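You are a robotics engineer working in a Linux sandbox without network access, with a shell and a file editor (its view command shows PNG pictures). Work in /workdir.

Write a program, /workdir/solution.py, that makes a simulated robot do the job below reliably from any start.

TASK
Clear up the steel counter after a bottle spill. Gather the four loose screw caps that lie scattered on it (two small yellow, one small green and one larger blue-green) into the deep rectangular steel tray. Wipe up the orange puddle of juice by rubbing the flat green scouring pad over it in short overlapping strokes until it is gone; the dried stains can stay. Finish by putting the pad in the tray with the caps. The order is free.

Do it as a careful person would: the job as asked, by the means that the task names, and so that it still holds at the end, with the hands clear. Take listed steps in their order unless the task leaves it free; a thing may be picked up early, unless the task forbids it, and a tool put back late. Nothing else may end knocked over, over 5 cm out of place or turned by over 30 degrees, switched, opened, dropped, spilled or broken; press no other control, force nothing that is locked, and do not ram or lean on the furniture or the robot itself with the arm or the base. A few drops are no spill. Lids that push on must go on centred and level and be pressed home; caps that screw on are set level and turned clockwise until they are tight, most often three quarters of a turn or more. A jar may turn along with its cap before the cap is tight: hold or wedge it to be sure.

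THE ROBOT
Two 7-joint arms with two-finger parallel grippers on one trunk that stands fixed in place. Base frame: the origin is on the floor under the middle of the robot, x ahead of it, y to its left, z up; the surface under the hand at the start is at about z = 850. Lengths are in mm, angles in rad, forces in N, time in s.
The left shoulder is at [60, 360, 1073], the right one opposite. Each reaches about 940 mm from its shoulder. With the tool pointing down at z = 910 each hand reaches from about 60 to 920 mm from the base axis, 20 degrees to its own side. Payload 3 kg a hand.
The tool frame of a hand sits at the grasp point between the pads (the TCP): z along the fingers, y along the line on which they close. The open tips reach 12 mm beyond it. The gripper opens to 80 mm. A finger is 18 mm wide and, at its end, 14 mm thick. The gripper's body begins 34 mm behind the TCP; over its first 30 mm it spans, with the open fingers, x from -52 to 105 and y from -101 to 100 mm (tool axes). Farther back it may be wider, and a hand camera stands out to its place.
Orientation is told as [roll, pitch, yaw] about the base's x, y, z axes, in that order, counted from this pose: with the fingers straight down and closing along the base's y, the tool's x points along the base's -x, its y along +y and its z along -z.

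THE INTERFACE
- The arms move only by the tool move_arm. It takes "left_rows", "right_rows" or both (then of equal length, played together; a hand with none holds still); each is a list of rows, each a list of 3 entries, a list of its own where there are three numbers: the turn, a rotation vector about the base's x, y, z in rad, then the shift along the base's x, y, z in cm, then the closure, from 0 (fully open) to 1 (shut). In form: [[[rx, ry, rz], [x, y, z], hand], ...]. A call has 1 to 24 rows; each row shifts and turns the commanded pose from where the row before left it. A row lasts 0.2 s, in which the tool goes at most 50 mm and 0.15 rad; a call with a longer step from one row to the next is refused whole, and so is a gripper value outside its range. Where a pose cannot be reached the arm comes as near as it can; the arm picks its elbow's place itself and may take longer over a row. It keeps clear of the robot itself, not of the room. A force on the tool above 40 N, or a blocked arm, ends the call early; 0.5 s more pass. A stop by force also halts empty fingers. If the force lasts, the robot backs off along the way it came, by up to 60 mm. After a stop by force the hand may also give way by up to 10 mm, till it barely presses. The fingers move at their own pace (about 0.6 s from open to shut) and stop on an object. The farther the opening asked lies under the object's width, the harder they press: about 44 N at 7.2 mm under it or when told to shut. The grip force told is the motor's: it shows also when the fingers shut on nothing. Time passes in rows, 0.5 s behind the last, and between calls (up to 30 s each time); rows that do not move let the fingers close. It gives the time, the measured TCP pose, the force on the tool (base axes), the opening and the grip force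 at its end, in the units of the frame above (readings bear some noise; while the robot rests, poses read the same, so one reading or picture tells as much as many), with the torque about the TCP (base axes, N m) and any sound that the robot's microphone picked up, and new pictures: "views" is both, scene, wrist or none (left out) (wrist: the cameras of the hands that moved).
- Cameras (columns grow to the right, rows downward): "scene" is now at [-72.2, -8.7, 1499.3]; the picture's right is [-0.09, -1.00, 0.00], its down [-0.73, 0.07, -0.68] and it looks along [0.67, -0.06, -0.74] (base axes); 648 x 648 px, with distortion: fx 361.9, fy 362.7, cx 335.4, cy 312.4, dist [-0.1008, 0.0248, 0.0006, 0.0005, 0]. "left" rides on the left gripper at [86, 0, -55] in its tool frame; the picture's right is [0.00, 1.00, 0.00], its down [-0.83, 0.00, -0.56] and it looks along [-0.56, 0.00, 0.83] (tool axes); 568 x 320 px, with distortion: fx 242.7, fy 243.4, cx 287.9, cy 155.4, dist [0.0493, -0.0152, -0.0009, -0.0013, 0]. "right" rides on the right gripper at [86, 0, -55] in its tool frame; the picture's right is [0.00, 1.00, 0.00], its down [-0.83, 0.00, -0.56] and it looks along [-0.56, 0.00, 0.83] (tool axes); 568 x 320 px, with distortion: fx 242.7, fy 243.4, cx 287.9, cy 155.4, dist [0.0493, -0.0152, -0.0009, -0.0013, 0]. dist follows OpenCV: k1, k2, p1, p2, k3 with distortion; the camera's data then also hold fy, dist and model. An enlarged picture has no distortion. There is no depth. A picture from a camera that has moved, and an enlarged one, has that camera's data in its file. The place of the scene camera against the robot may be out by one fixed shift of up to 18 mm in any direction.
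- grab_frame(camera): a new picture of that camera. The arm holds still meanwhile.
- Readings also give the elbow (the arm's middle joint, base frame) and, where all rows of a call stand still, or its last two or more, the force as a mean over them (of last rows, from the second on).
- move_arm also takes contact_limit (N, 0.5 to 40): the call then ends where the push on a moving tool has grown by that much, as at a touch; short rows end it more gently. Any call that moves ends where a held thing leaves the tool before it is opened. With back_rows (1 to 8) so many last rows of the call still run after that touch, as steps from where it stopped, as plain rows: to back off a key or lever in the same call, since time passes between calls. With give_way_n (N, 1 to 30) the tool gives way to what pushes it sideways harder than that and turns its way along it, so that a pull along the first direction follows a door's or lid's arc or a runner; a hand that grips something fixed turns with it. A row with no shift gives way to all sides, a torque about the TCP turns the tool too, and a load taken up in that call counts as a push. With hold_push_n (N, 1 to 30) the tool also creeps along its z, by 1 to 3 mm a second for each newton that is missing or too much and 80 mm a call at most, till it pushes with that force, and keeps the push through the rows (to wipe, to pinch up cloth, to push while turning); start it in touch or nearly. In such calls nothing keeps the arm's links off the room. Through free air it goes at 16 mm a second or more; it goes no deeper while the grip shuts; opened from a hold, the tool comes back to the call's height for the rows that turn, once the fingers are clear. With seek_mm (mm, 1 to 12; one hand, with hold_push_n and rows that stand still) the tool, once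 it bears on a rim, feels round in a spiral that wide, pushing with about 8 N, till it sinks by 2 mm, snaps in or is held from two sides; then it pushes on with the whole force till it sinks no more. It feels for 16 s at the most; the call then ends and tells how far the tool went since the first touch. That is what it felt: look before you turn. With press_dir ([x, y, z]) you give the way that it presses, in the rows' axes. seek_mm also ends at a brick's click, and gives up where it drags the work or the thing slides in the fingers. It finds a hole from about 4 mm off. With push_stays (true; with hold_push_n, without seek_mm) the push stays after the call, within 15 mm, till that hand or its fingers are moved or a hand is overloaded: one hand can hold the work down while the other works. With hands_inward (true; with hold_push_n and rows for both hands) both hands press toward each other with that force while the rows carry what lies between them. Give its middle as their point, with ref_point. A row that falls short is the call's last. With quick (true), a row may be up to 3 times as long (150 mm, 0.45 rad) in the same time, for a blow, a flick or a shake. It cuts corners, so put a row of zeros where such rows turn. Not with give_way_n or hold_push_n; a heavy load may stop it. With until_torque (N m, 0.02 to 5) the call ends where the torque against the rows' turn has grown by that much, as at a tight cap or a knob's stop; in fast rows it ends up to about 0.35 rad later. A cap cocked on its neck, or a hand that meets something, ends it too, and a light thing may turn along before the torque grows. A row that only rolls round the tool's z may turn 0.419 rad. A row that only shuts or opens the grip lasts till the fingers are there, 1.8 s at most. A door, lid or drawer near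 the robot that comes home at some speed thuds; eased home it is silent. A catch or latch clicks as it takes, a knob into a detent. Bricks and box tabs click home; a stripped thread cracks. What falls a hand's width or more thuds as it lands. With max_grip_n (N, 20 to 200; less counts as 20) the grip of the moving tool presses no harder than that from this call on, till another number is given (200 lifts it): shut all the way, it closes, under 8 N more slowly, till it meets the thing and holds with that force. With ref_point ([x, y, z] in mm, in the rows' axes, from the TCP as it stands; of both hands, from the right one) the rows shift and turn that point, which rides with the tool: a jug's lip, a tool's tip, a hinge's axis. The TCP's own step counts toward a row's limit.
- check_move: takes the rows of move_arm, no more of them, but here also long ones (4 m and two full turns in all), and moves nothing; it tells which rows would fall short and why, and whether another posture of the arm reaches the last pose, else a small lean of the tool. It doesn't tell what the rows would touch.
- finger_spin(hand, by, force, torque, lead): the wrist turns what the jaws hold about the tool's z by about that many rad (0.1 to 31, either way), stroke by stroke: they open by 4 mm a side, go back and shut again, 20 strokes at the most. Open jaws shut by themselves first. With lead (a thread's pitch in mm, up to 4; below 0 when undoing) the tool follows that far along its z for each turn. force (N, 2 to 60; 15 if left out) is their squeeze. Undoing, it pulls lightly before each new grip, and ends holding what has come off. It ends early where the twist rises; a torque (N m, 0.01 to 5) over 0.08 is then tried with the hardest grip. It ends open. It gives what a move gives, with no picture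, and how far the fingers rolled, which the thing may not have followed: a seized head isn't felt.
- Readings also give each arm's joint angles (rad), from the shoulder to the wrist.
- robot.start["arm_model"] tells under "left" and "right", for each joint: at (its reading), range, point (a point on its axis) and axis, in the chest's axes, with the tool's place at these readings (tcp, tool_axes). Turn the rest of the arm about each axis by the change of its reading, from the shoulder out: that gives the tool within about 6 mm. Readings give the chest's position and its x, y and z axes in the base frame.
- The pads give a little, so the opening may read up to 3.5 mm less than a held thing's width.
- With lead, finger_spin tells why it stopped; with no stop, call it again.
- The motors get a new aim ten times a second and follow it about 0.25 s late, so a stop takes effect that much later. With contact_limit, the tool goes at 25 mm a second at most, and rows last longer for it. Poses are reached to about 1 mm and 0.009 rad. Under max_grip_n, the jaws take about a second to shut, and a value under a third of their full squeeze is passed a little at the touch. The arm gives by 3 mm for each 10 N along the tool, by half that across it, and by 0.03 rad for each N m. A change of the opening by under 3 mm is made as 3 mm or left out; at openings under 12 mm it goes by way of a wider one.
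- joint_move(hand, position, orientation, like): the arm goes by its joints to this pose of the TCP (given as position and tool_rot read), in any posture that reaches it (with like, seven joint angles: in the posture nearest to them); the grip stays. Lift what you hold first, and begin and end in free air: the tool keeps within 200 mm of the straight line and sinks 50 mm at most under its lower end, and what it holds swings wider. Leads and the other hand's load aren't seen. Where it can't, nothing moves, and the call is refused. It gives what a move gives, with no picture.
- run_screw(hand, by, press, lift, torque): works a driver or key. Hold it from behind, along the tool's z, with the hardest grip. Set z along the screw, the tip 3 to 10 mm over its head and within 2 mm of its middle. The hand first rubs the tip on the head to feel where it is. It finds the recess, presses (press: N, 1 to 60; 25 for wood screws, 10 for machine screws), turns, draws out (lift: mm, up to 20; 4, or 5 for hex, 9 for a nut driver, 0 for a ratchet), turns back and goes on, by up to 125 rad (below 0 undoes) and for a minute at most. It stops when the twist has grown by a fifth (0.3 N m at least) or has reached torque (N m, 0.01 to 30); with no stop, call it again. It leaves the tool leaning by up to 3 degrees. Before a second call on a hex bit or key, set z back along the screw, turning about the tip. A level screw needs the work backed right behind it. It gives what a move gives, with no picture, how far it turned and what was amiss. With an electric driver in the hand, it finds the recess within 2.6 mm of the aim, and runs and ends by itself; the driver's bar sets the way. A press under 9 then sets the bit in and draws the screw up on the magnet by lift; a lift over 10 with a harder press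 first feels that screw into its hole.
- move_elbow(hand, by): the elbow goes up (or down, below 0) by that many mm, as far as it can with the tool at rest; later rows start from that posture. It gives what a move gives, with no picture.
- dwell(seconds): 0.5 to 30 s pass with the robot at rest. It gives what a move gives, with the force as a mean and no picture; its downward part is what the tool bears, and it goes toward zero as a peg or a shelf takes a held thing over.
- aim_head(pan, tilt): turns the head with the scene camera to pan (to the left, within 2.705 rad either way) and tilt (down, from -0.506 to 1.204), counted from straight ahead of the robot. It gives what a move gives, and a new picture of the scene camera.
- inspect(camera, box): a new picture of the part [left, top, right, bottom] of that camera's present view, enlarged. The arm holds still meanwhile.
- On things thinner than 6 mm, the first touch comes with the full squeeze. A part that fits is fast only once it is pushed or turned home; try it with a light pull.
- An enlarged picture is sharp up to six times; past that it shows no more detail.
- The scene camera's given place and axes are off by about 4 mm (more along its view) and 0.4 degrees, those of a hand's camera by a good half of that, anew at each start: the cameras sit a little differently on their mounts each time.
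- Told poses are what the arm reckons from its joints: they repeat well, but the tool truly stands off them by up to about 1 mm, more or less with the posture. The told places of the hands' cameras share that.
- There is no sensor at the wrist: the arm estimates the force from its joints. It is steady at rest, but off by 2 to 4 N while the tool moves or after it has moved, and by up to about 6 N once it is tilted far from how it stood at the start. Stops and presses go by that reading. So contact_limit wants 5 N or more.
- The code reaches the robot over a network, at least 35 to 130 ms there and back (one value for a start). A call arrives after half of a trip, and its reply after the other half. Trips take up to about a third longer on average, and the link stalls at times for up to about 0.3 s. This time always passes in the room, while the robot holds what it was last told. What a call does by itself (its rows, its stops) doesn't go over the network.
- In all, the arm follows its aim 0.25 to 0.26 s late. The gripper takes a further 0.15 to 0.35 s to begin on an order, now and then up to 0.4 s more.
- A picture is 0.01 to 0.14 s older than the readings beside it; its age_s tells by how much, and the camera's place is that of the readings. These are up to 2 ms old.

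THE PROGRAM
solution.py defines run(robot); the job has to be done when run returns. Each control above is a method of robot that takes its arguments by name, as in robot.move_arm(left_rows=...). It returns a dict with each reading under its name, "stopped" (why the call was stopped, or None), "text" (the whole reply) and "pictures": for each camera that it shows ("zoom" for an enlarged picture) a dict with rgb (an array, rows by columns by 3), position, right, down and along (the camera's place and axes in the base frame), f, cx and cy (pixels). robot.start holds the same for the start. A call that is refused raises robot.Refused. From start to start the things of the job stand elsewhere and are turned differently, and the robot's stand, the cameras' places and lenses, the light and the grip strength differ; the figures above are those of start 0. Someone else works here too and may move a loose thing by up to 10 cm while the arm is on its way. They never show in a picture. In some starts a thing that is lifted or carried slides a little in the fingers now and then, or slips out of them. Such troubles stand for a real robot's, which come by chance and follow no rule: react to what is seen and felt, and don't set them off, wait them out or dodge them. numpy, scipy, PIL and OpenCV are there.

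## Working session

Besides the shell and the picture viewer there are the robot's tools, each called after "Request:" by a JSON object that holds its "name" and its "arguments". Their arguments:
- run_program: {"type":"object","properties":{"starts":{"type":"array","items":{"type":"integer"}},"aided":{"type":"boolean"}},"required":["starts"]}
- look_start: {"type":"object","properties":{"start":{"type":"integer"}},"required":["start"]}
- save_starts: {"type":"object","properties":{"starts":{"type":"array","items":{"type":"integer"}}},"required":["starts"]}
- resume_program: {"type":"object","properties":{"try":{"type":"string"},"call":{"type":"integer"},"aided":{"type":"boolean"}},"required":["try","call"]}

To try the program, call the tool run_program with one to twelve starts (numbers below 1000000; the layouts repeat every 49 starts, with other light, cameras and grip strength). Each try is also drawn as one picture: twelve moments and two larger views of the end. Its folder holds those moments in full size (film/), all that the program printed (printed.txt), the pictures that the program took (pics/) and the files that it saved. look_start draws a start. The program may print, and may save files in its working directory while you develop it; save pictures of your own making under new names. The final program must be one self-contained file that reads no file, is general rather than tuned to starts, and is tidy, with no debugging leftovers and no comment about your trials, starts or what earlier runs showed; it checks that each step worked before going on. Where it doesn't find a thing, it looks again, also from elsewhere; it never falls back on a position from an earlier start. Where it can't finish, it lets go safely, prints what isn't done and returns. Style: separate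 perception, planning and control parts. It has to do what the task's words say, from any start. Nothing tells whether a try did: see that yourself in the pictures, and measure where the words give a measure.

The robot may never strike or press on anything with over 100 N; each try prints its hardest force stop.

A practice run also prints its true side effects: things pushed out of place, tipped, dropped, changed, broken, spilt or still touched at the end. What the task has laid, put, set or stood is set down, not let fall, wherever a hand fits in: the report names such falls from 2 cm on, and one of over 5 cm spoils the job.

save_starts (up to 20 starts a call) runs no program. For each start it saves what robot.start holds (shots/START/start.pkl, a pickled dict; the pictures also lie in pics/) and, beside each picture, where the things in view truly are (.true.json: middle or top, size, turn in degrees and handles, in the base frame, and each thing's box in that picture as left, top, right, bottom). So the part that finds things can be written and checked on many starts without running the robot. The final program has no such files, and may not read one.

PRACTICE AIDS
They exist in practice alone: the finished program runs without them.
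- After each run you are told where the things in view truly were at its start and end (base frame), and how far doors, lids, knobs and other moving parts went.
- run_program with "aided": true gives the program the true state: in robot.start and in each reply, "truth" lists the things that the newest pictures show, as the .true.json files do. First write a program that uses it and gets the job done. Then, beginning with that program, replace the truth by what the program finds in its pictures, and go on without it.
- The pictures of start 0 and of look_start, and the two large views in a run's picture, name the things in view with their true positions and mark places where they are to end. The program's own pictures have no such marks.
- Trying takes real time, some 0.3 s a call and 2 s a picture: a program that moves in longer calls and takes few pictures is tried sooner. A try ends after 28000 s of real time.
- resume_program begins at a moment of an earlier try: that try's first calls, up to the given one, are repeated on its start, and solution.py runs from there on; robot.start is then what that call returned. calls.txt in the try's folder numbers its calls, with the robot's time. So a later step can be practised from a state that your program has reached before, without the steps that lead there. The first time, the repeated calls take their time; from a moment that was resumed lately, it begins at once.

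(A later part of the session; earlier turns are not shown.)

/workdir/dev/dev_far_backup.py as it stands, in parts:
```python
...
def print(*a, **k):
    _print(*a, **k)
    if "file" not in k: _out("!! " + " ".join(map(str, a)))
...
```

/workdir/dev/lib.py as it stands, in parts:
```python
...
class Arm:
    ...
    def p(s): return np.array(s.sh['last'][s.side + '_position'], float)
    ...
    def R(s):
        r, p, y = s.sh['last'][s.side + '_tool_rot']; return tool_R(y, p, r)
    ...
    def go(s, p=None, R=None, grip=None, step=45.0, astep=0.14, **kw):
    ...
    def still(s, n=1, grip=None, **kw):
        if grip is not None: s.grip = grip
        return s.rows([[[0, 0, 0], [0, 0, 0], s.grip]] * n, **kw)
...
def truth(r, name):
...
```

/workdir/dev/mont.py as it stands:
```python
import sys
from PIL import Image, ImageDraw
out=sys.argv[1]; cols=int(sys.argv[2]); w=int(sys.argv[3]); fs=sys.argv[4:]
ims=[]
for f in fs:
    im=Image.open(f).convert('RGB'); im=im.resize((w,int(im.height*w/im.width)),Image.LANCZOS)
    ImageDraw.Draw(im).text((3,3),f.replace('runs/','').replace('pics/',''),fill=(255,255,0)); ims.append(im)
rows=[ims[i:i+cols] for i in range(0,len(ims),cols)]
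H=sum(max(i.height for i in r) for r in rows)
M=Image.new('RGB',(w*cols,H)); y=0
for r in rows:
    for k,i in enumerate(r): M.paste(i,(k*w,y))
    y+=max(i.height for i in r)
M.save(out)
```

```bash
cd /workdir; ls runs/035_start925554/pics runs/035_start925554/film; python3 dev/mont.py /tmp/m1.png 3 568 $(ls runs/035_start925554/pics/*_left.png)
```

```text
runs/035_start925554/film:
00_0s.png
01_27s.png
02_40s.png
03_62s.png
04_88s.png
05_102s.png
06_122s.png
07_137s.png
08_164s.png
09_179s.png
10_185s.png
11_198s.png

runs/035_start925554/pics:
086_left.json
086_left.png
087_left.json
087_left.png
087_scene.json
087_scene.png
088_left.json
088_left.png
088_scene.json
088_scene.png
089_left.json
089_left.png
089_scene.json
089_scene.png
090_left.json
090_left.png
091_left.json
091_left.png
092_left.json
092_left.png
092_scene.json
092_scene.png
093_left.json
093_left.png
094_left.json
094_left.png
095_left.json
095_left.png
096_left.json
096_left.png
096_scene.json
096_scene.png
097_left.json
097_left.png
097_scene.json
097_scene.png
```

View /tmp/m1.png

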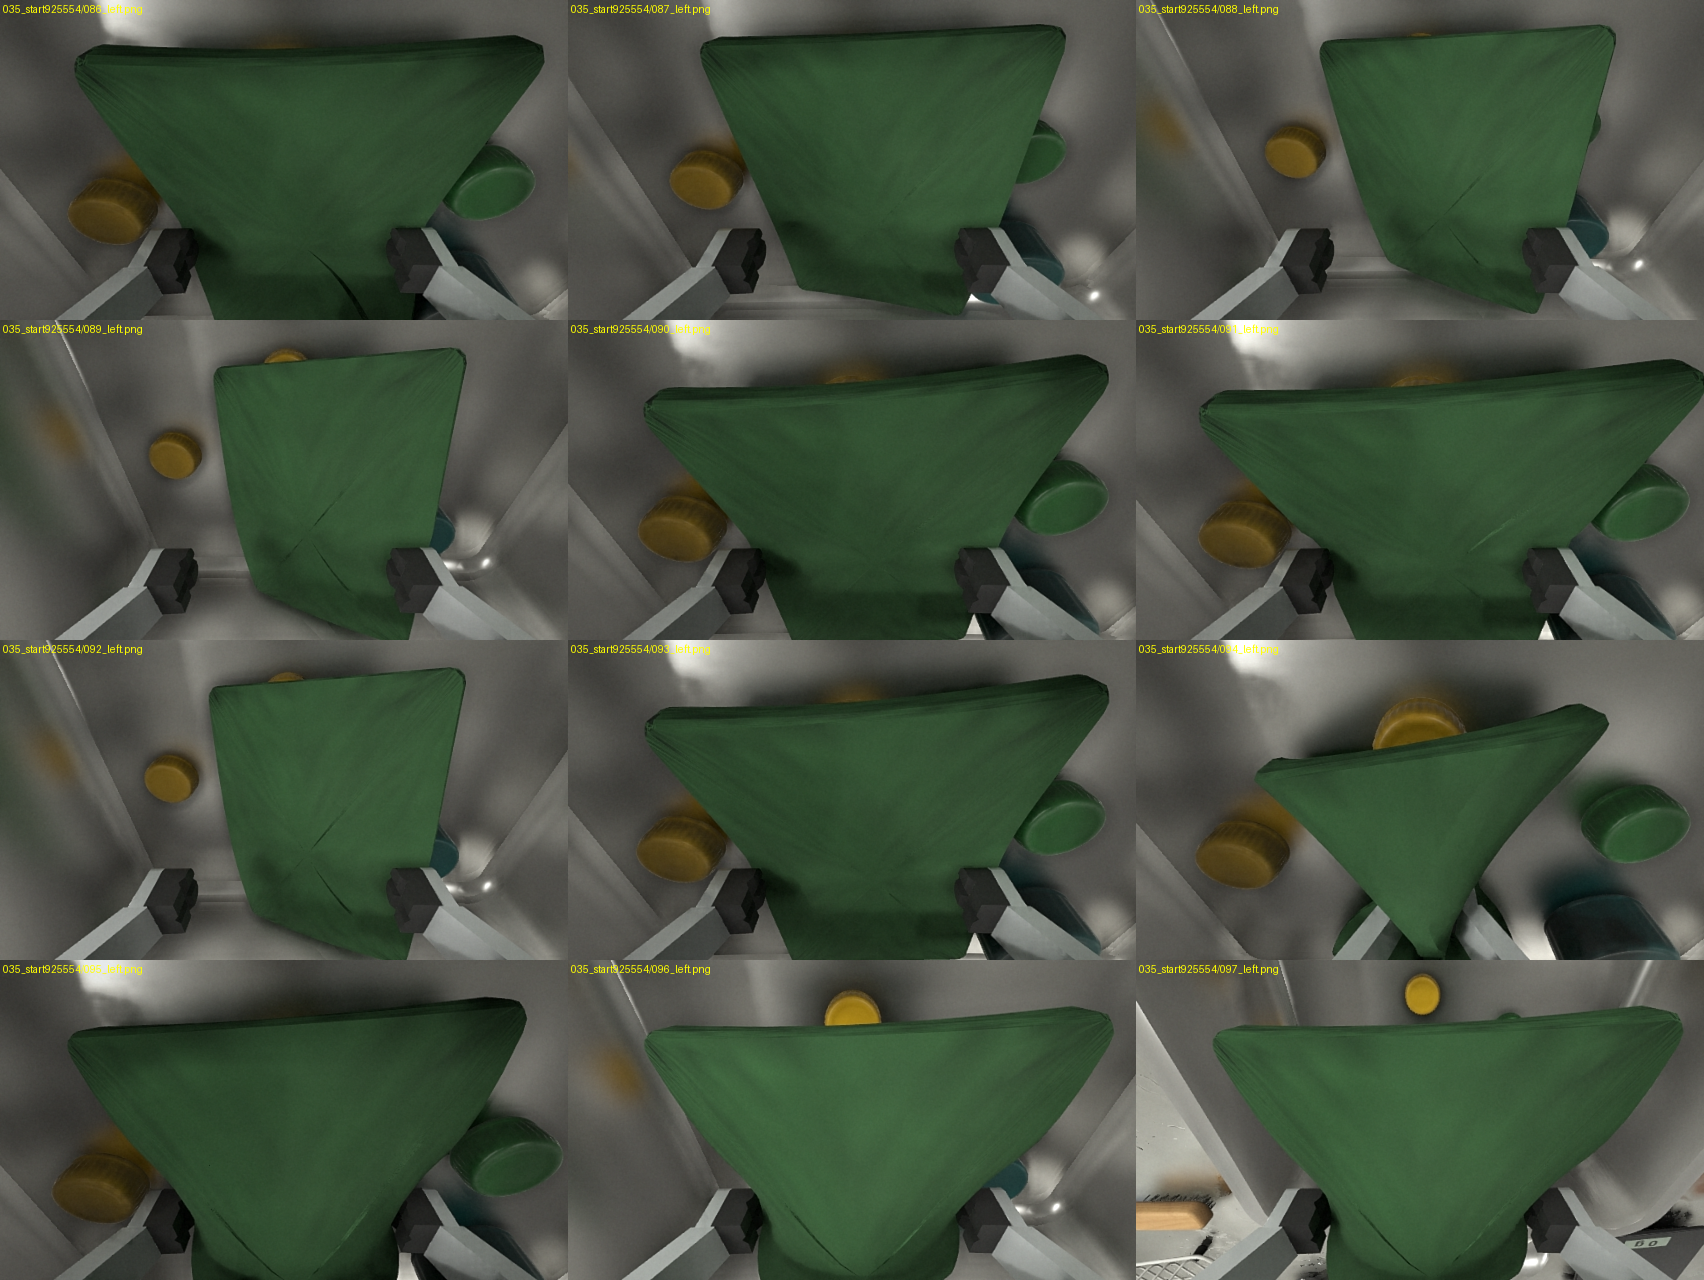

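View /workdir/runs/035_start925554/film.png

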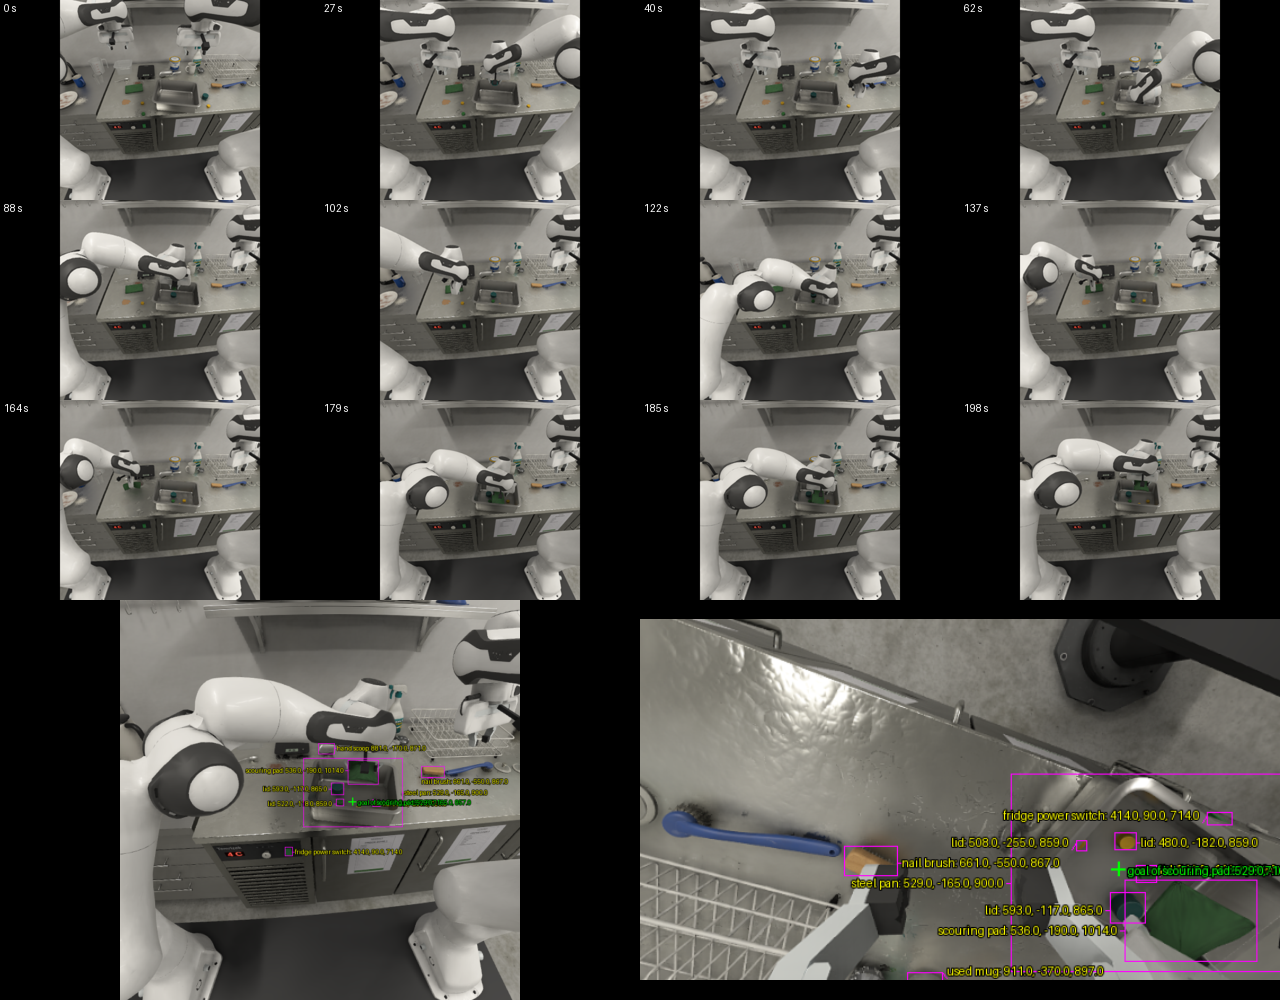

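```bash
cd /workdir; grep -l "WEDGED" runs/*/log.txt runs/*/printed.txt 2>/dev/null; for f in $(grep -l "WEDGED" runs/*/log.txt 2>/dev/null); do echo $f; grep -B4 -A12 WEDGED $f | cut -c1-170; done | head -80; cat > dev/t_cling.py <<'E'

def run(robot):
    sh = {'last': robot.start}
    a = Arm(robot, 'left', sh)
    a.grip = 0.0
    p0 = a.p.copy()
    print('start', p0, a.w)
    a.go(p0 + [0, 0, 140], step=25, views='wrist')
    a.go(p0 + [0, 0, 25], step=25, views='wrist')
    a.still(3, grip=1.0, views='wrist')
    a.go(p0 + [0, 0, 60], step=20, views='wrist')
    a.still(3, grip=0.0, views='wrist')
    a.go(p0 + [0, 0, 140], step=25, views='wrist')
E
cat dev/lib.py dev/t_cling.py > solution.py
```

```text
runs/020_start492/log.txt
runs/020_start492/log.txt
[264] t=41.1 l Pose[ 629.7 -168.8  890.3]y-92l6 F=[1.7 0.2 2. ] w=3.3 g=33.0  
[281] t=42.9 l Pose[ 630.5 -168.7  889.4]y-92l6 F=[ 0.5  0.6 -0.4] w=79.5 g=0.4  
[292] t=44.5 l Pose[ 629.7 -168.9 1010.1]y-92l6 F=[ 0.6 -1.2 -0.1] w=79.9 g=0.8  
      T lid[498, 80, 855] steel[650, -155, 900]y-2 lid[528, -400, 855] lid[628, -410, 861] lid[598, 90, 855] scour[632, -171, 999]
  # PAD WEDGED
[325] t=48.5 l Pose[ 629.7 -169.  1009.9]y-92l6 F=[ 0.6 -0.8  0.1] w=3.0 g=33.9  
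  # rest Pose[ 630.2 -168.6  868. ]y-92l6 17.20 675.42
[334] t=49.3 l Pose[ 630.9 -168.2 1009.8]y-92l6 F=[ 0.2 -0.6 -0.7] w=3.0 g=33.6  
      T lid[498, 80, 855] steel[650, -155, 900]y-2 lid[528, -400, 855] lid[628, -410, 861] lid[598, 90, 855] scour[630, -173, 1001]
  # tray fit Tray[ 652.7 -157.9]176.8 1.40 0.62
[406] t=56.3 l Pose[ 631.2 -169.3  881. ]y-92l6 F=[-0.7  0.1  4.5] w=3.0 g=32.9 cont8.0 stopped in row 23 (left hand): the force on the tool changed by as much as was ask
[419] t=57.5 l Pose[ 630.4 -169.4  876.9]y-92l6 F=[ 0.  -0.8  8.7] w=3.0 g=33.0 hold12.0 
[441] t=60.0 l Pose[ 630.1 -169.8  867. ]y-92l6 F=[-1.6  1.6 11.5] w=79.9 g=0.1 hold12.0 
[447] t=61.0 l Pose[ 630.2 -169.8  867. ]y-92l6 F=[-1.6  1.6 11.5] w=79.9 g=0.0  
[459] t=62.9 l Pose[ 630.2 -169.1 1003.3]y-92l6 F=[ 0.7 -1.2  0.1] w=79.9 g=0.0  
      T lid[498, 80, 855] steel[650, -155, 900]y-2 lid[528, -400, 855] lid[628, -410, 861] lid[598, 90, 855] scour[634, -180, 1013]
  # pad placed None
```

Request:
{"name": "resume_program", "arguments": {"try": "030_start925554", "call": 62}}

```text
start 925554: the program ran to its end; ended at 187 s after 6 calls; force stops 0; side effects: none; picture: runs/036_start925554/film.png
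truly, at the start (base frame, mm): lid middle [421.0, 80.0, 855.0], turned -90.0 degrees; steel pan middle [529.0, -165.0, 900.0], turned -103.0 degrees; lid middle [451.0, -400.0, 855.0], turned -90.0 degrees; lid middle [551.0, -410.0, 861.0], turned -90.0 degrees; lid middle [521.0, 90.0, 855.0], turned -90.0 degrees; scouring pad middle [700.0, 170.0, 855.0]; dinner plate middle [1000.0, 140.0, 1462.0], turned -113.0 degrees; teaspoon middle [831.0, 300.0, 857.0], turned -80.0 degrees; dinner plate middle [1000.0, 140.0, 1469.0], turned -69.0 degrees; dinner plate middle [1000.0, 140.0, 1475.0], turned -88.0 degrees; dinner plate middle [1000.0, 140.0, 1481.0], turned -115.0 degrees; clear tub lid middle [981.0, 290.0, 956.0], turned -87.0 degrees
truly, at the end (base frame, mm): lid middle [522.0, -118.0, 859.0], turned 116.0 degrees; steel pan middle [529.0, -165.0, 900.0], turned -103.0 degrees; lid middle [594.0, -119.0, 865.0], turned -180.0 degrees; lid middle [500.0, -281.0, 859.0], turned -98.0 degrees; scouring pad middle [529.0, -222.0, 862.0]; hand scoop middle [881.0, -170.0, 871.0], turned -85.0 degrees; nail brush middle [661.0, -550.0, 867.0], turned -102.0 degrees; fridge power switch middle [414.0, 90.0, 714.0], turned to 9.0 degrees (shut -9.0, open 9.0); used mug middle [911.0, -370.0, 897.0], turned 110.0 degrees
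truly, parts that move: fridge power switch turns from -9 (shut) to 9 (open) degrees: 9 at the start, 9 to 9 on the way, 9 at the end; first fridge door turns from 0 (shut) to 105 (open) degrees: 0 at the start, 0 to 0 on the way, 0 at the end; fridge thermostat dial turns from -60 (shut) to 60 (open) degrees: 0 at the start, 0 to 0 on the way, 0 at the end
start [ 534.8 -190.2  873.8] 79.6
t=178.8 left p=[ 534.4 -189.8 1013.5] rot=[-0.004, -0.005, -0.212] F=[ 0.3  1.1 -0.3] M=[-0.32, 0.07, -0.17] w=79.6 g=0.0 stop=None
t=180.4 left p=[ 535.9 -190.1  899.2] rot=[-0.004, -0.005, -0.212] F=[ 1.5 -1.3  1.7] M=[-0.01, 0.09, -0.07] w=79.6 g=0.1 stop=None
t=182.3 left p=[ 535.  -190.4  898.4] rot=[0.0, -0.004, -0.212] F=[ 2.1 -1.6  1.6] M=[-0.03, 0.14, -0.12] w=0.0 g=29.7 stop=None
t=183.3 left p=[ 534.5 -190.2  933.9] rot=[0.0, -0.004, -0.212] F=[ 1.  -0.4  0.2] M=[-0.08, 0.11, -0.2] w=0.0 g=29.0 stop=None
t=185.1 left p=[ 534.4 -189.9  933.9] rot=[0.0, -0.004, -0.212] F=[ 1.2 -0.6  0.8] M=[-0.01, 0.1, -0.2] w=79.6 g=0.0 stop=None
t=186.5 left p=[ 534.9 -189.9 1013.9] rot=[0.0, -0.004, -0.212] F=[ 1.2 -0.1  1.8] M=[-0.14, 0.16, -0.08] w=79.6 g=0.0 stop=None
```

```bash
cd /workdir; python3 dev/mont.py /tmp/m1.png 3 500 $(ls runs/036_start925554/pics/*_left.png); grep -A30 "pad placed None" runs/020_start492/log.txt | cut -c1-190; cat runs/020_start492/printed.txt; tail -15 runs/035_start925554/calls.txt; ls runs | grep -E "start492" 
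```

```text
  # pad placed None
!! Looking again: the pad does not lie in the tray.
[485] t=66.3 l Pose[ 540.   156.5 1180.7]y-20l-14 F=[-1.5 -1.3  0.7] w=14.1 g=1.3  
      T lid[498, 80, 855] steel[650, -155, 900]y-2 lid[528, -400, 855] lid[628, -410, 861] lid[598, 90, 855] scour[552, 152, 1185]
[485] t=66.3 r Pose[ 540.6 -464.2 1179.6]y20l-14 F=[ 1.5 -0.3  0.1] w=14.4 g=0.0  
      T lid[498, 80, 855] steel[650, -155, 900]y-2 lid[528, -400, 855] lid[628, -410, 861] lid[598, 90, 855] scour[552, 152, 1185]
  # tray fit Tray[ 650.4 -154.5]178.1 1.20 1.00
[506] t=69.3 r Pose[ 650.9 -153.6 1110.4]y90l-17 F=[0.3 0.3 1. ] w=79.9 g=0.1  
      T lid[498, 80, 855] steel[650, -155, 900]y-2 lid[528, -400, 855] lid[628, -410, 861] lid[598, 90, 855] scour[552, 151, 1186]
  # tray fit Tray[ 650.5 -154.1]178.7 1.88 0.62
  # survey Tray[ 650.5 -154.1]178.7 stored [] loose [green[496.4  78.3]0.75x2 yellow[594.7  88.1]0.71x3 teal[ 630.2 -408. ]0.77x2 yellow[ 529.7 -396.7]0.74x2 green[332.   75.7]0.72x1] None [
!! Looking again: the pad is not in sight.
[527] t=72.3 l Pose[ 600.3  176.6 1179.7]y-51l-14 F=[ 0.  -0.5  0.6] w=14.1 g=1.5  
      T lid[498, 80, 855] steel[650, -155, 900]y-2 lid[528, -400, 855] lid[628, -410, 861] lid[598, 90, 855] scour[608, 166, 1185]
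[527] t=72.3 r Pose[ 599.  -484.7 1179.8]y52l-14 F=[1.5 2.7 0.4] w=14.1 g=0.1  
      T lid[498, 80, 855] steel[650, -155, 900]y-2 lid[528, -400, 855] lid[628, -410, 861] lid[598, 90, 855] scour[608, 166, 1185]
  # tray fit Tray[ 650.5 -154.2]178.0 1.19 1.00
[542] t=74.3 l Pose[ 540.2  155.3 1180.2]y-20l-14 F=[ 0.6 -0.4  0.6] w=14.1 g=1.8  
[558] t=76.6 r Pose[ 650.8 -153.4 1110. ]y90l-17 F=[1. 0. 1.] w=79.9 g=0.1  
      T lid[498, 80, 855] steel[650, -155, 900]y-2 lid[528, -400, 855] lid[628, -410, 861] lid[598, 90, 855] scour[553, 151, 1185]
  # tray fit Tray[ 649.4 -154.4]178.4 1.89 0.62
  # survey Tray[ 649.4 -154.4]178.4 stored [] loose [green[496.   79.3]0.75x2 yellow[596.1  89.7]0.74x3 teal[ 628.8 -407.5]0.77x2 yellow[ 527.2 -397.6]0.76x2 green[330.9  75.4]0.72x1] None [
!! Looking again: the pad is not in sight.
[588] t=80.7 l Pose[ 459.4  245.4 1180.2]y-0l-14 F=[ 1.6 -1.6  0.3] w=14.1 g=1.7  
      T lid[498, 80, 855] steel[650, -155, 900]y-2 lid[528, -400, 855] lid[628, -410, 861] lid[598, 90, 855] scour[473, 245, 1185]
[588] t=80.7 r Pose[ 458.9 -555.5 1180. ]y-0l-14 F=[-0.3  0.8  0.9] w=14.1 g=0.2  
      T lid[498, 80, 855] steel[650, -155, 900]y-2 lid[528, -400, 855] lid[628, -410, 861] lid[598, 90, 855] scour[473, 245, 1185]
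  # tray fit Tray[ 649.8 -154. ]178.0 1.16 1.00
[599] t=82.3 l Pose[ 539.7  156.3 1179.8]y-20l-15 F=[-0.1 -1.9  1.4] w=14.1 g=1.7  
[622] t=85.4 r Pose[ 650.4 -153.9 1109.9]y90l-18 F=[0.3 1.3 0.9] w=79.9 g=0.0  
      T lid[498, 80, 855] steel[650, -155, 900]y-2 lid[528, -400, 855] lid[628, -410, 861] lid[598, 90, 855] scour[552, 151, 1184]
Looking again: the pad does not lie in the tray.
Looking again: the pad is not in sight.
Looking again: the pad is not in sight.
Looking again: the pad is not in sight.
Looking again: the pad is not in sight.
Looking again: the pad is not in sight.
Looking again: the pad is not in sight.
Looking again: the pad is not in sight.
False
60 168.1 s move_arm
61 175.2 s move_arm
62 177.0 s move_arm
63 177.1 s grab_frame
64 178.0 s move_arm
65 179.0 s move_arm
66 179.8 s move_arm
67 182.8 s move_arm
68 184.0 s move_arm
69 185.3 s move_arm
70 188.2 s move_arm
71 192.4 s move_arm
72 195.0 s move_arm
73 196.4 s move_arm
74 197.9 s move_arm
009_start492
011_start492
012_start492
015_start492
020_start492
```

View /tmp/m1.png

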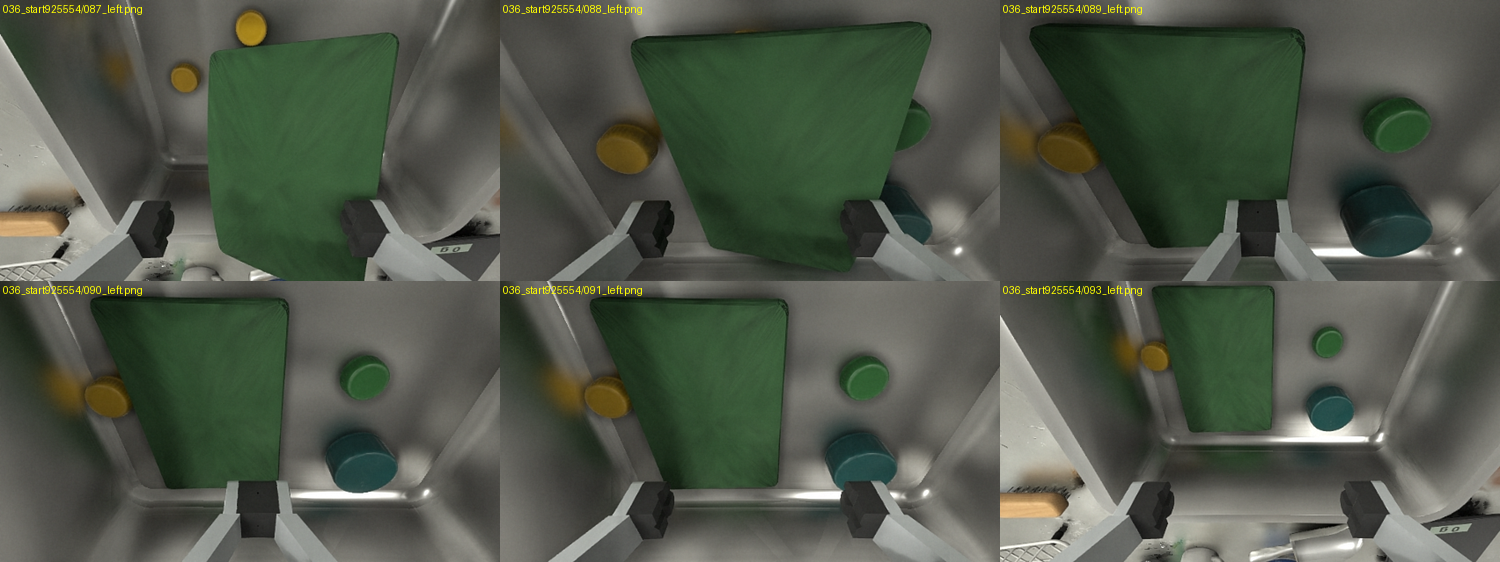

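```bash
cd /workdir; ls runs | sed 's/_start.*//' | uniq -c | tr '\n' ' '; echo; ls runs/020_start492/pics | grep png | tr '\n' ' '; echo; grep -B22 WEDGED runs/020_start492/log.txt | grep -v "  T " | cut -c1-150; cat runs/020_start492/calls.txt | head -40 | tr '\n' ';'
```

```text
      1 003       1 004       3 005       3 006      10 007      10 008       8 009      12 010       4 011       8 012       8 013       4 014       6 015       6 016       1 017       1 018       1 019       4 020       8 021       8 029      12 030       8 032       8 033       6 034       1 035       1 036 
000_left.png 000_right.png 000_scene.png 001_left.png 001_right.png 001_scene.png 002_right.png 005_left.png 005_scene.png 007_left.png 014_left.png 014_scene.png 019_left.png 022_left.png 022_scene.png 028_left.png 030_left.png 030_right.png 030_scene.png 031_right.png 032_left.png 032_right.png 032_scene.png 034_right.png 035_left.png 035_right.png 035_scene.png 037_right.png 038_left.png 038_right.png 038_scene.png 039_right.png 040_left.png 040_right.png 040_scene.png 042_right.png 044_left.png 044_right.png 044_scene.png 046_right.png 047_left.png 047_right.png 047_scene.png 048_right.png 
[13] t=9.5 r Pose[ 540.1 -463.9 1179.4]y20l-14 F=[1.7 0.4 0.3] w=79.5 g=0.0  
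[17] t=14.2 l Pose[ 696.2  169.6 1050.3]y-172l-0 F=[-0.8 -0.6  0.4] w=71.8 g=0.1  
  # tray fit Tray[ 650.6 -154.9]178.2 1.18 1.00
  # pad hover Pad[700.7 170.6]98.3/0.89 Pose[700.7 170.6 871. ]y-172l0
[19] t=15.8 l Pose[700.5 171.1 995.2]y-172l-0 F=[0.  0.  2.3] w=71.8 g=0.0  
[23] t=20.1 l Pose[700.3 170.9 901.2]y-172l0 F=[1.8 0.3 0.6] w=71.8 g=0.1 cont8.0 
  # pad near True
[29] t=22.6 l Pose[700.9 171.2 870.5]y-172l-0 F=[ 0.2 -0.2  3.6] w=71.8 g=0.1 cont8.0 
[41] t=24.1 l Pose[701.3 171.  867.9]y-172l-0 F=[-1.3 -0.2 10.2] w=71.8 g=0.1 hold11.0,max_200.0 
[82] t=27.5 l Pose[701.8 170.6 867.5]y-172l-0 F=[-1.2 -0.5 11. ] w=3.3 g=32.9 hold11.0 
[99] t=28.9 l Pose[699.3 171.1 899.4]y-172l0 F=[ 2.5 -0.7 -0.9] w=3.3 g=33.4  
  # rest Pose[ 630.2 -168.6  868. ]y-92l6 17.20 675.42
[142] t=32.7 l Pose[ 630.5 -168.4 1009.8]y-92l6 F=[0.1 0.2 0.4] w=3.3 g=33.3  
  # tray fit Tray[ 652.5 -155.8]177.4 1.36 0.56
[250] t=40.1 l Pose[ 631.5 -169.5  876.9]y-92l6 F=[-0.2  0.3  3.1] w=3.3 g=33.3 cont8.0 stopped in row 23 (left hand): the force on the tool changed b
[264] t=41.1 l Pose[ 629.7 -168.8  890.3]y-92l6 F=[1.7 0.2 2. ] w=3.3 g=33.0  
[281] t=42.9 l Pose[ 630.5 -168.7  889.4]y-92l6 F=[ 0.5  0.6 -0.4] w=79.5 g=0.4  
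[292] t=44.5 l Pose[ 629.7 -168.9 1010.1]y-92l6 F=[ 0.6 -1.2 -0.1] w=79.9 g=0.8  
  # PAD WEDGED
1 3.2 s move_arm;2 6.1 s move_arm;3 9.5 s move_arm;4 14.2 s move_arm;5 15.8 s move_arm;6 20.1 s move_arm;7 22.6 s move_arm;8 24.1 s move_arm;9 27.5 s move_arm;10 28.9 s move_arm;11 32.7 s move_arm;12 40.1 s move_arm;13 41.1 s move_arm;14 42.9 s move_arm;15 44.5 s move_arm;16 48.5 s move_arm;17 49.3 s move_arm;18 56.3 s move_arm;19 57.5 s move_arm;20 60.0 s move_arm;21 61.0 s move_arm;22 62.9 s move_arm;23 66.3 s move_arm;24 69.3 s move_arm;25 72.3 s move_arm;26 74.3 s move_arm;27 76.6 s move_arm;28 80.7 s move_arm;29 82.3 s move_arm;30 85.4 s move_arm;31 89.5 s move_arm;32 92.5 s move_arm;33 95.6 s move_arm;34 97.7 s move_arm;35 100.7 s move_arm;36 105.3 s move_arm;37 106.9 s move_arm;38 110.8 s move_arm;39 114.9 s move_arm;40 118.6 s move_arm;
```

```bash
cd /workdir; python3 dev/mont.py /tmp/m1.png 3 568 runs/020_start492/pics/{014,019,022,028,030}_left.png runs/020_start492/pics/030_scene.png
```

```text
(no output)
```

View /tmp/m1.png

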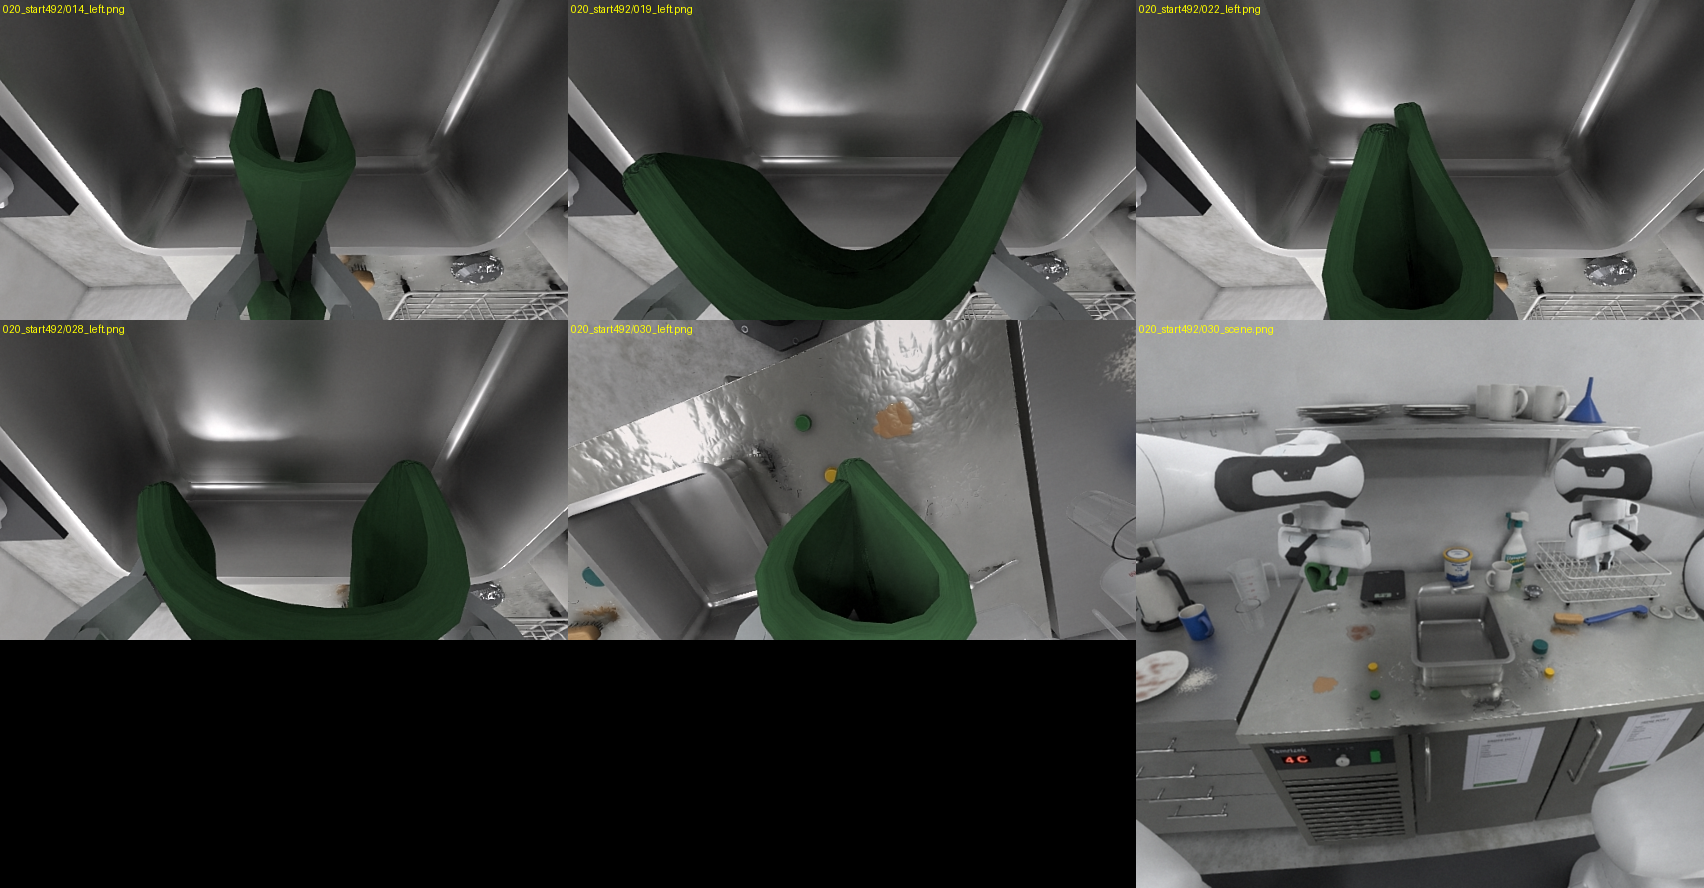

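```bash
cd /workdir; cat > dev/t_cling.py <<'E'

def show(a, tag):
    r = a.still(1, views='both')
    print(tag, [t['centre'] for t in truth(r, 'scouring pad')])
def run(robot):
    sh = {'last': robot.start}
    a = Arm(robot, 'left', sh)
    a.grip = 0.0
    top = a.p.copy(); R = a.R
    p0 = top.copy(); p0[2] = 876
    print('start', p0, a.w)
    for k in range(2):
        a.go(p0 + [0, 0, 28], step=25)
        a.still(3, grip=1.0, views='wrist')
        a.still(3, grip=0.0, views='wrist')
        a.go(p0 + [0, 0, 70], step=25)
        show(a, 'cycle')
    Rl = Rot.from_rotvec(R[:, 1] * 0.35).as_matrix() @ R
    a.go(a.p, R=Rl, step=25)
    print(a.R)
    a.go(p0 + [0, 0, -6], step=7, contact_limit=8, views='wrist')
    a.go(p0 + [0, 0, 70], step=25)
    show(a, 'lean')
E
cat dev/lib.py dev/t_cling.py > solution.py
```

```text
(no output)
```

Request:
{"name": "resume_program", "arguments": {"try": "020_start492", "call": 15, "aided": true}}

```text
start 492: the program ran to its end; ended at 69 s after 14 calls; force stops 0; side effects: scouring pad was laid on the spill, not wiped over it; picture: runs/037_start492/film.png
truly, at the start (base frame, mm): lid middle [498.0, 80.0, 855.0], turned -90.0 degrees; steel pan middle [650.0, -155.0, 900.0], turned -2.0 degrees; lid middle [528.0, -400.0, 855.0], turned -90.0 degrees; lid middle [628.0, -410.0, 861.0], turned -90.0 degrees; lid middle [598.0, 90.0, 855.0], turned -90.0 degrees; scouring pad middle [700.0, 170.0, 855.0]; mug middle [940.0, -330.0, 1497.0], turned -140.0 degrees
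truly, at the end (base frame, mm): lid middle [498.0, 80.0, 855.0], turned -90.0 degrees; steel pan middle [650.0, -155.0, 900.0], turned -2.0 degrees; lid middle [528.0, -400.0, 855.0], turned -90.0 degrees; lid middle [628.0, -410.0, 861.0], turned -90.0 degrees; lid middle [598.0, 90.0, 855.0], turned -90.0 degrees; scouring pad middle [633.0, -99.0, 859.0]; hand scoop middle [958.0, -170.0, 871.0], turned -85.0 degrees; nail brush middle [738.0, -550.0, 867.0], turned -102.0 degrees; fridge power switch middle [414.0, 90.0, 714.0], turned to 9.0 degrees (shut -9.0, open 9.0); used mug middle [988.0, -370.0, 897.0], turned 110.0 degrees
truly, parts that move: kitchen scale tare button slides from 0 (shut) to 2 (open) mm: -0 at the start, -0 to -0 on the way, -0 at the end; fridge thermostat dial turns from -60 (shut) to 60 (open) degrees: 0 at the start, 0 to 0 on the way, 0 at the end; fridge power switch turns from -9 (shut) to 9 (open) degrees: 9 at the start, 9 to 9 on the way, 9 at the end; first fridge door turns from 0 (shut) to 105 (open) degrees: 0 at the start, 0 to 0 on the way, 0 at the end
start [ 629.6 -169.   876. ] 79.9
t=46.0 left p=[ 629.5 -168.6  904.7] rot=[-0.002, -0.103, -1.598] F=[ 1.3 -1.2  1.2] M=[0.07, 0.21, -0.1] w=79.9 g=0.1 stop=None
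t=49.8 left p=[ 629.6 -168.5  904.2] rot=[-0.002, -0.103, -1.598] F=[ 0.7 -1.7  1.1] M=[0.07, 0.14, -0.2] w=3.0 g=32.4 stop=None
t=51.8 left p=[ 629.5 -168.5  904.2] rot=[-0.002, -0.103, -1.598] F=[ 0.7 -1.7  1.1] M=[0.06, 0.14, -0.2] w=79.9 g=0.0 stop=None
t=52.8 left p=[ 629.2 -169.2  944.8] rot=[-0.002, -0.103, -1.598] F=[ 1.9 -1.   0. ] M=[0.3, 0.3, -0.25] w=79.9 g=0.1 stop=None
t=53.6 left p=[ 629.9 -169.4  945.8] rot=[-0.002, -0.103, -1.598] F=[ 1.6 -0.9 -0.3] M=[0.15, 0.25, -0.15] w=79.9 g=0.0 stop=None
cycle [[632.0, -172.0, 931.0]]
t=54.6 left p=[ 629.8 -168.9  904.5] rot=[-0.002, -0.103, -1.598] F=[ 0.7 -2.1  1.7] M=[0.26, 0.11, -0.2] w=79.9 g=0.0 stop=None
t=57.9 left p=[ 629.8 -168.9  904.6] rot=[-0.002, -0.105, -1.598] F=[ 0.6 -2.   1.1] M=[0.2, 0.12, -0.18] w=3.0 g=32.3 stop=None
t=59.9 left p=[ 629.7 -169.   904.6] rot=[-0.002, -0.105, -1.598] F=[ 0.7 -2.   0.9] M=[0.21, 0.13, -0.19] w=79.9 g=0.1 stop=None
t=60.9 left p=[ 629.4 -169.   945.9] rot=[-0.002, -0.105, -1.598] F=[ 0.8 -2.1 -1.3] M=[0.3, -0.01, -0.25] w=79.9 g=0.2 stop=None
t=61.7 left p=[ 629.2 -169.1  945.6] rot=[-0.002, -0.105, -1.598] F=[ 0.8 -2.4 -1.3] M=[0.32, -0.01, -0.25] w=79.9 g=0.0 stop=None
cycle [[632.0, -164.0, 921.0]]
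t=63.1 left p=[ 627.6 -168.   944.7] rot=[0.0, 0.189, -1.599] F=[ 0.9 -1.5 -0.2] M=[0.43, 0.18, -0.15] w=79.9 g=0.1 stop=None
[[ 0.02769777  0.9996023   0.00529811]
 [ 0.98180199 -0.02819993  0.18780208]
 [ 0.1878768   0.         -0.9821926 ]]
t=66.8 left p=[ 629.5 -168.7  870.2] rot=[0.0, 0.189, -1.597] F=[ 0.8 -1.4 -0.5] M=[0.19, 0.08, 0.04] w=79.9 g=0.1 stop=None
t=68.3 left p=[ 628.7 -167.1  945.4] rot=[0.002, 0.185, -1.597] F=[-0.3 -1.8 -0.4] M=[0.19, -0.21, -0.11] w=79.9 g=0.0 stop=None
t=69.2 left p=[ 628.6 -167.2  945.3] rot=[0.002, 0.185, -1.597] F=[-0.2 -2.3 -0.7] M=[0.28, -0.12, -0.07] w=79.9 g=0.0 stop=None
lean [[633.0, -99.0, 859.0]]
```

```bash
cd /workdir; python3 dev/mont.py /tmp/m1.png 3 500 $(ls runs/037_start492/pics/*_left.png)
```

```text
(no output)
```

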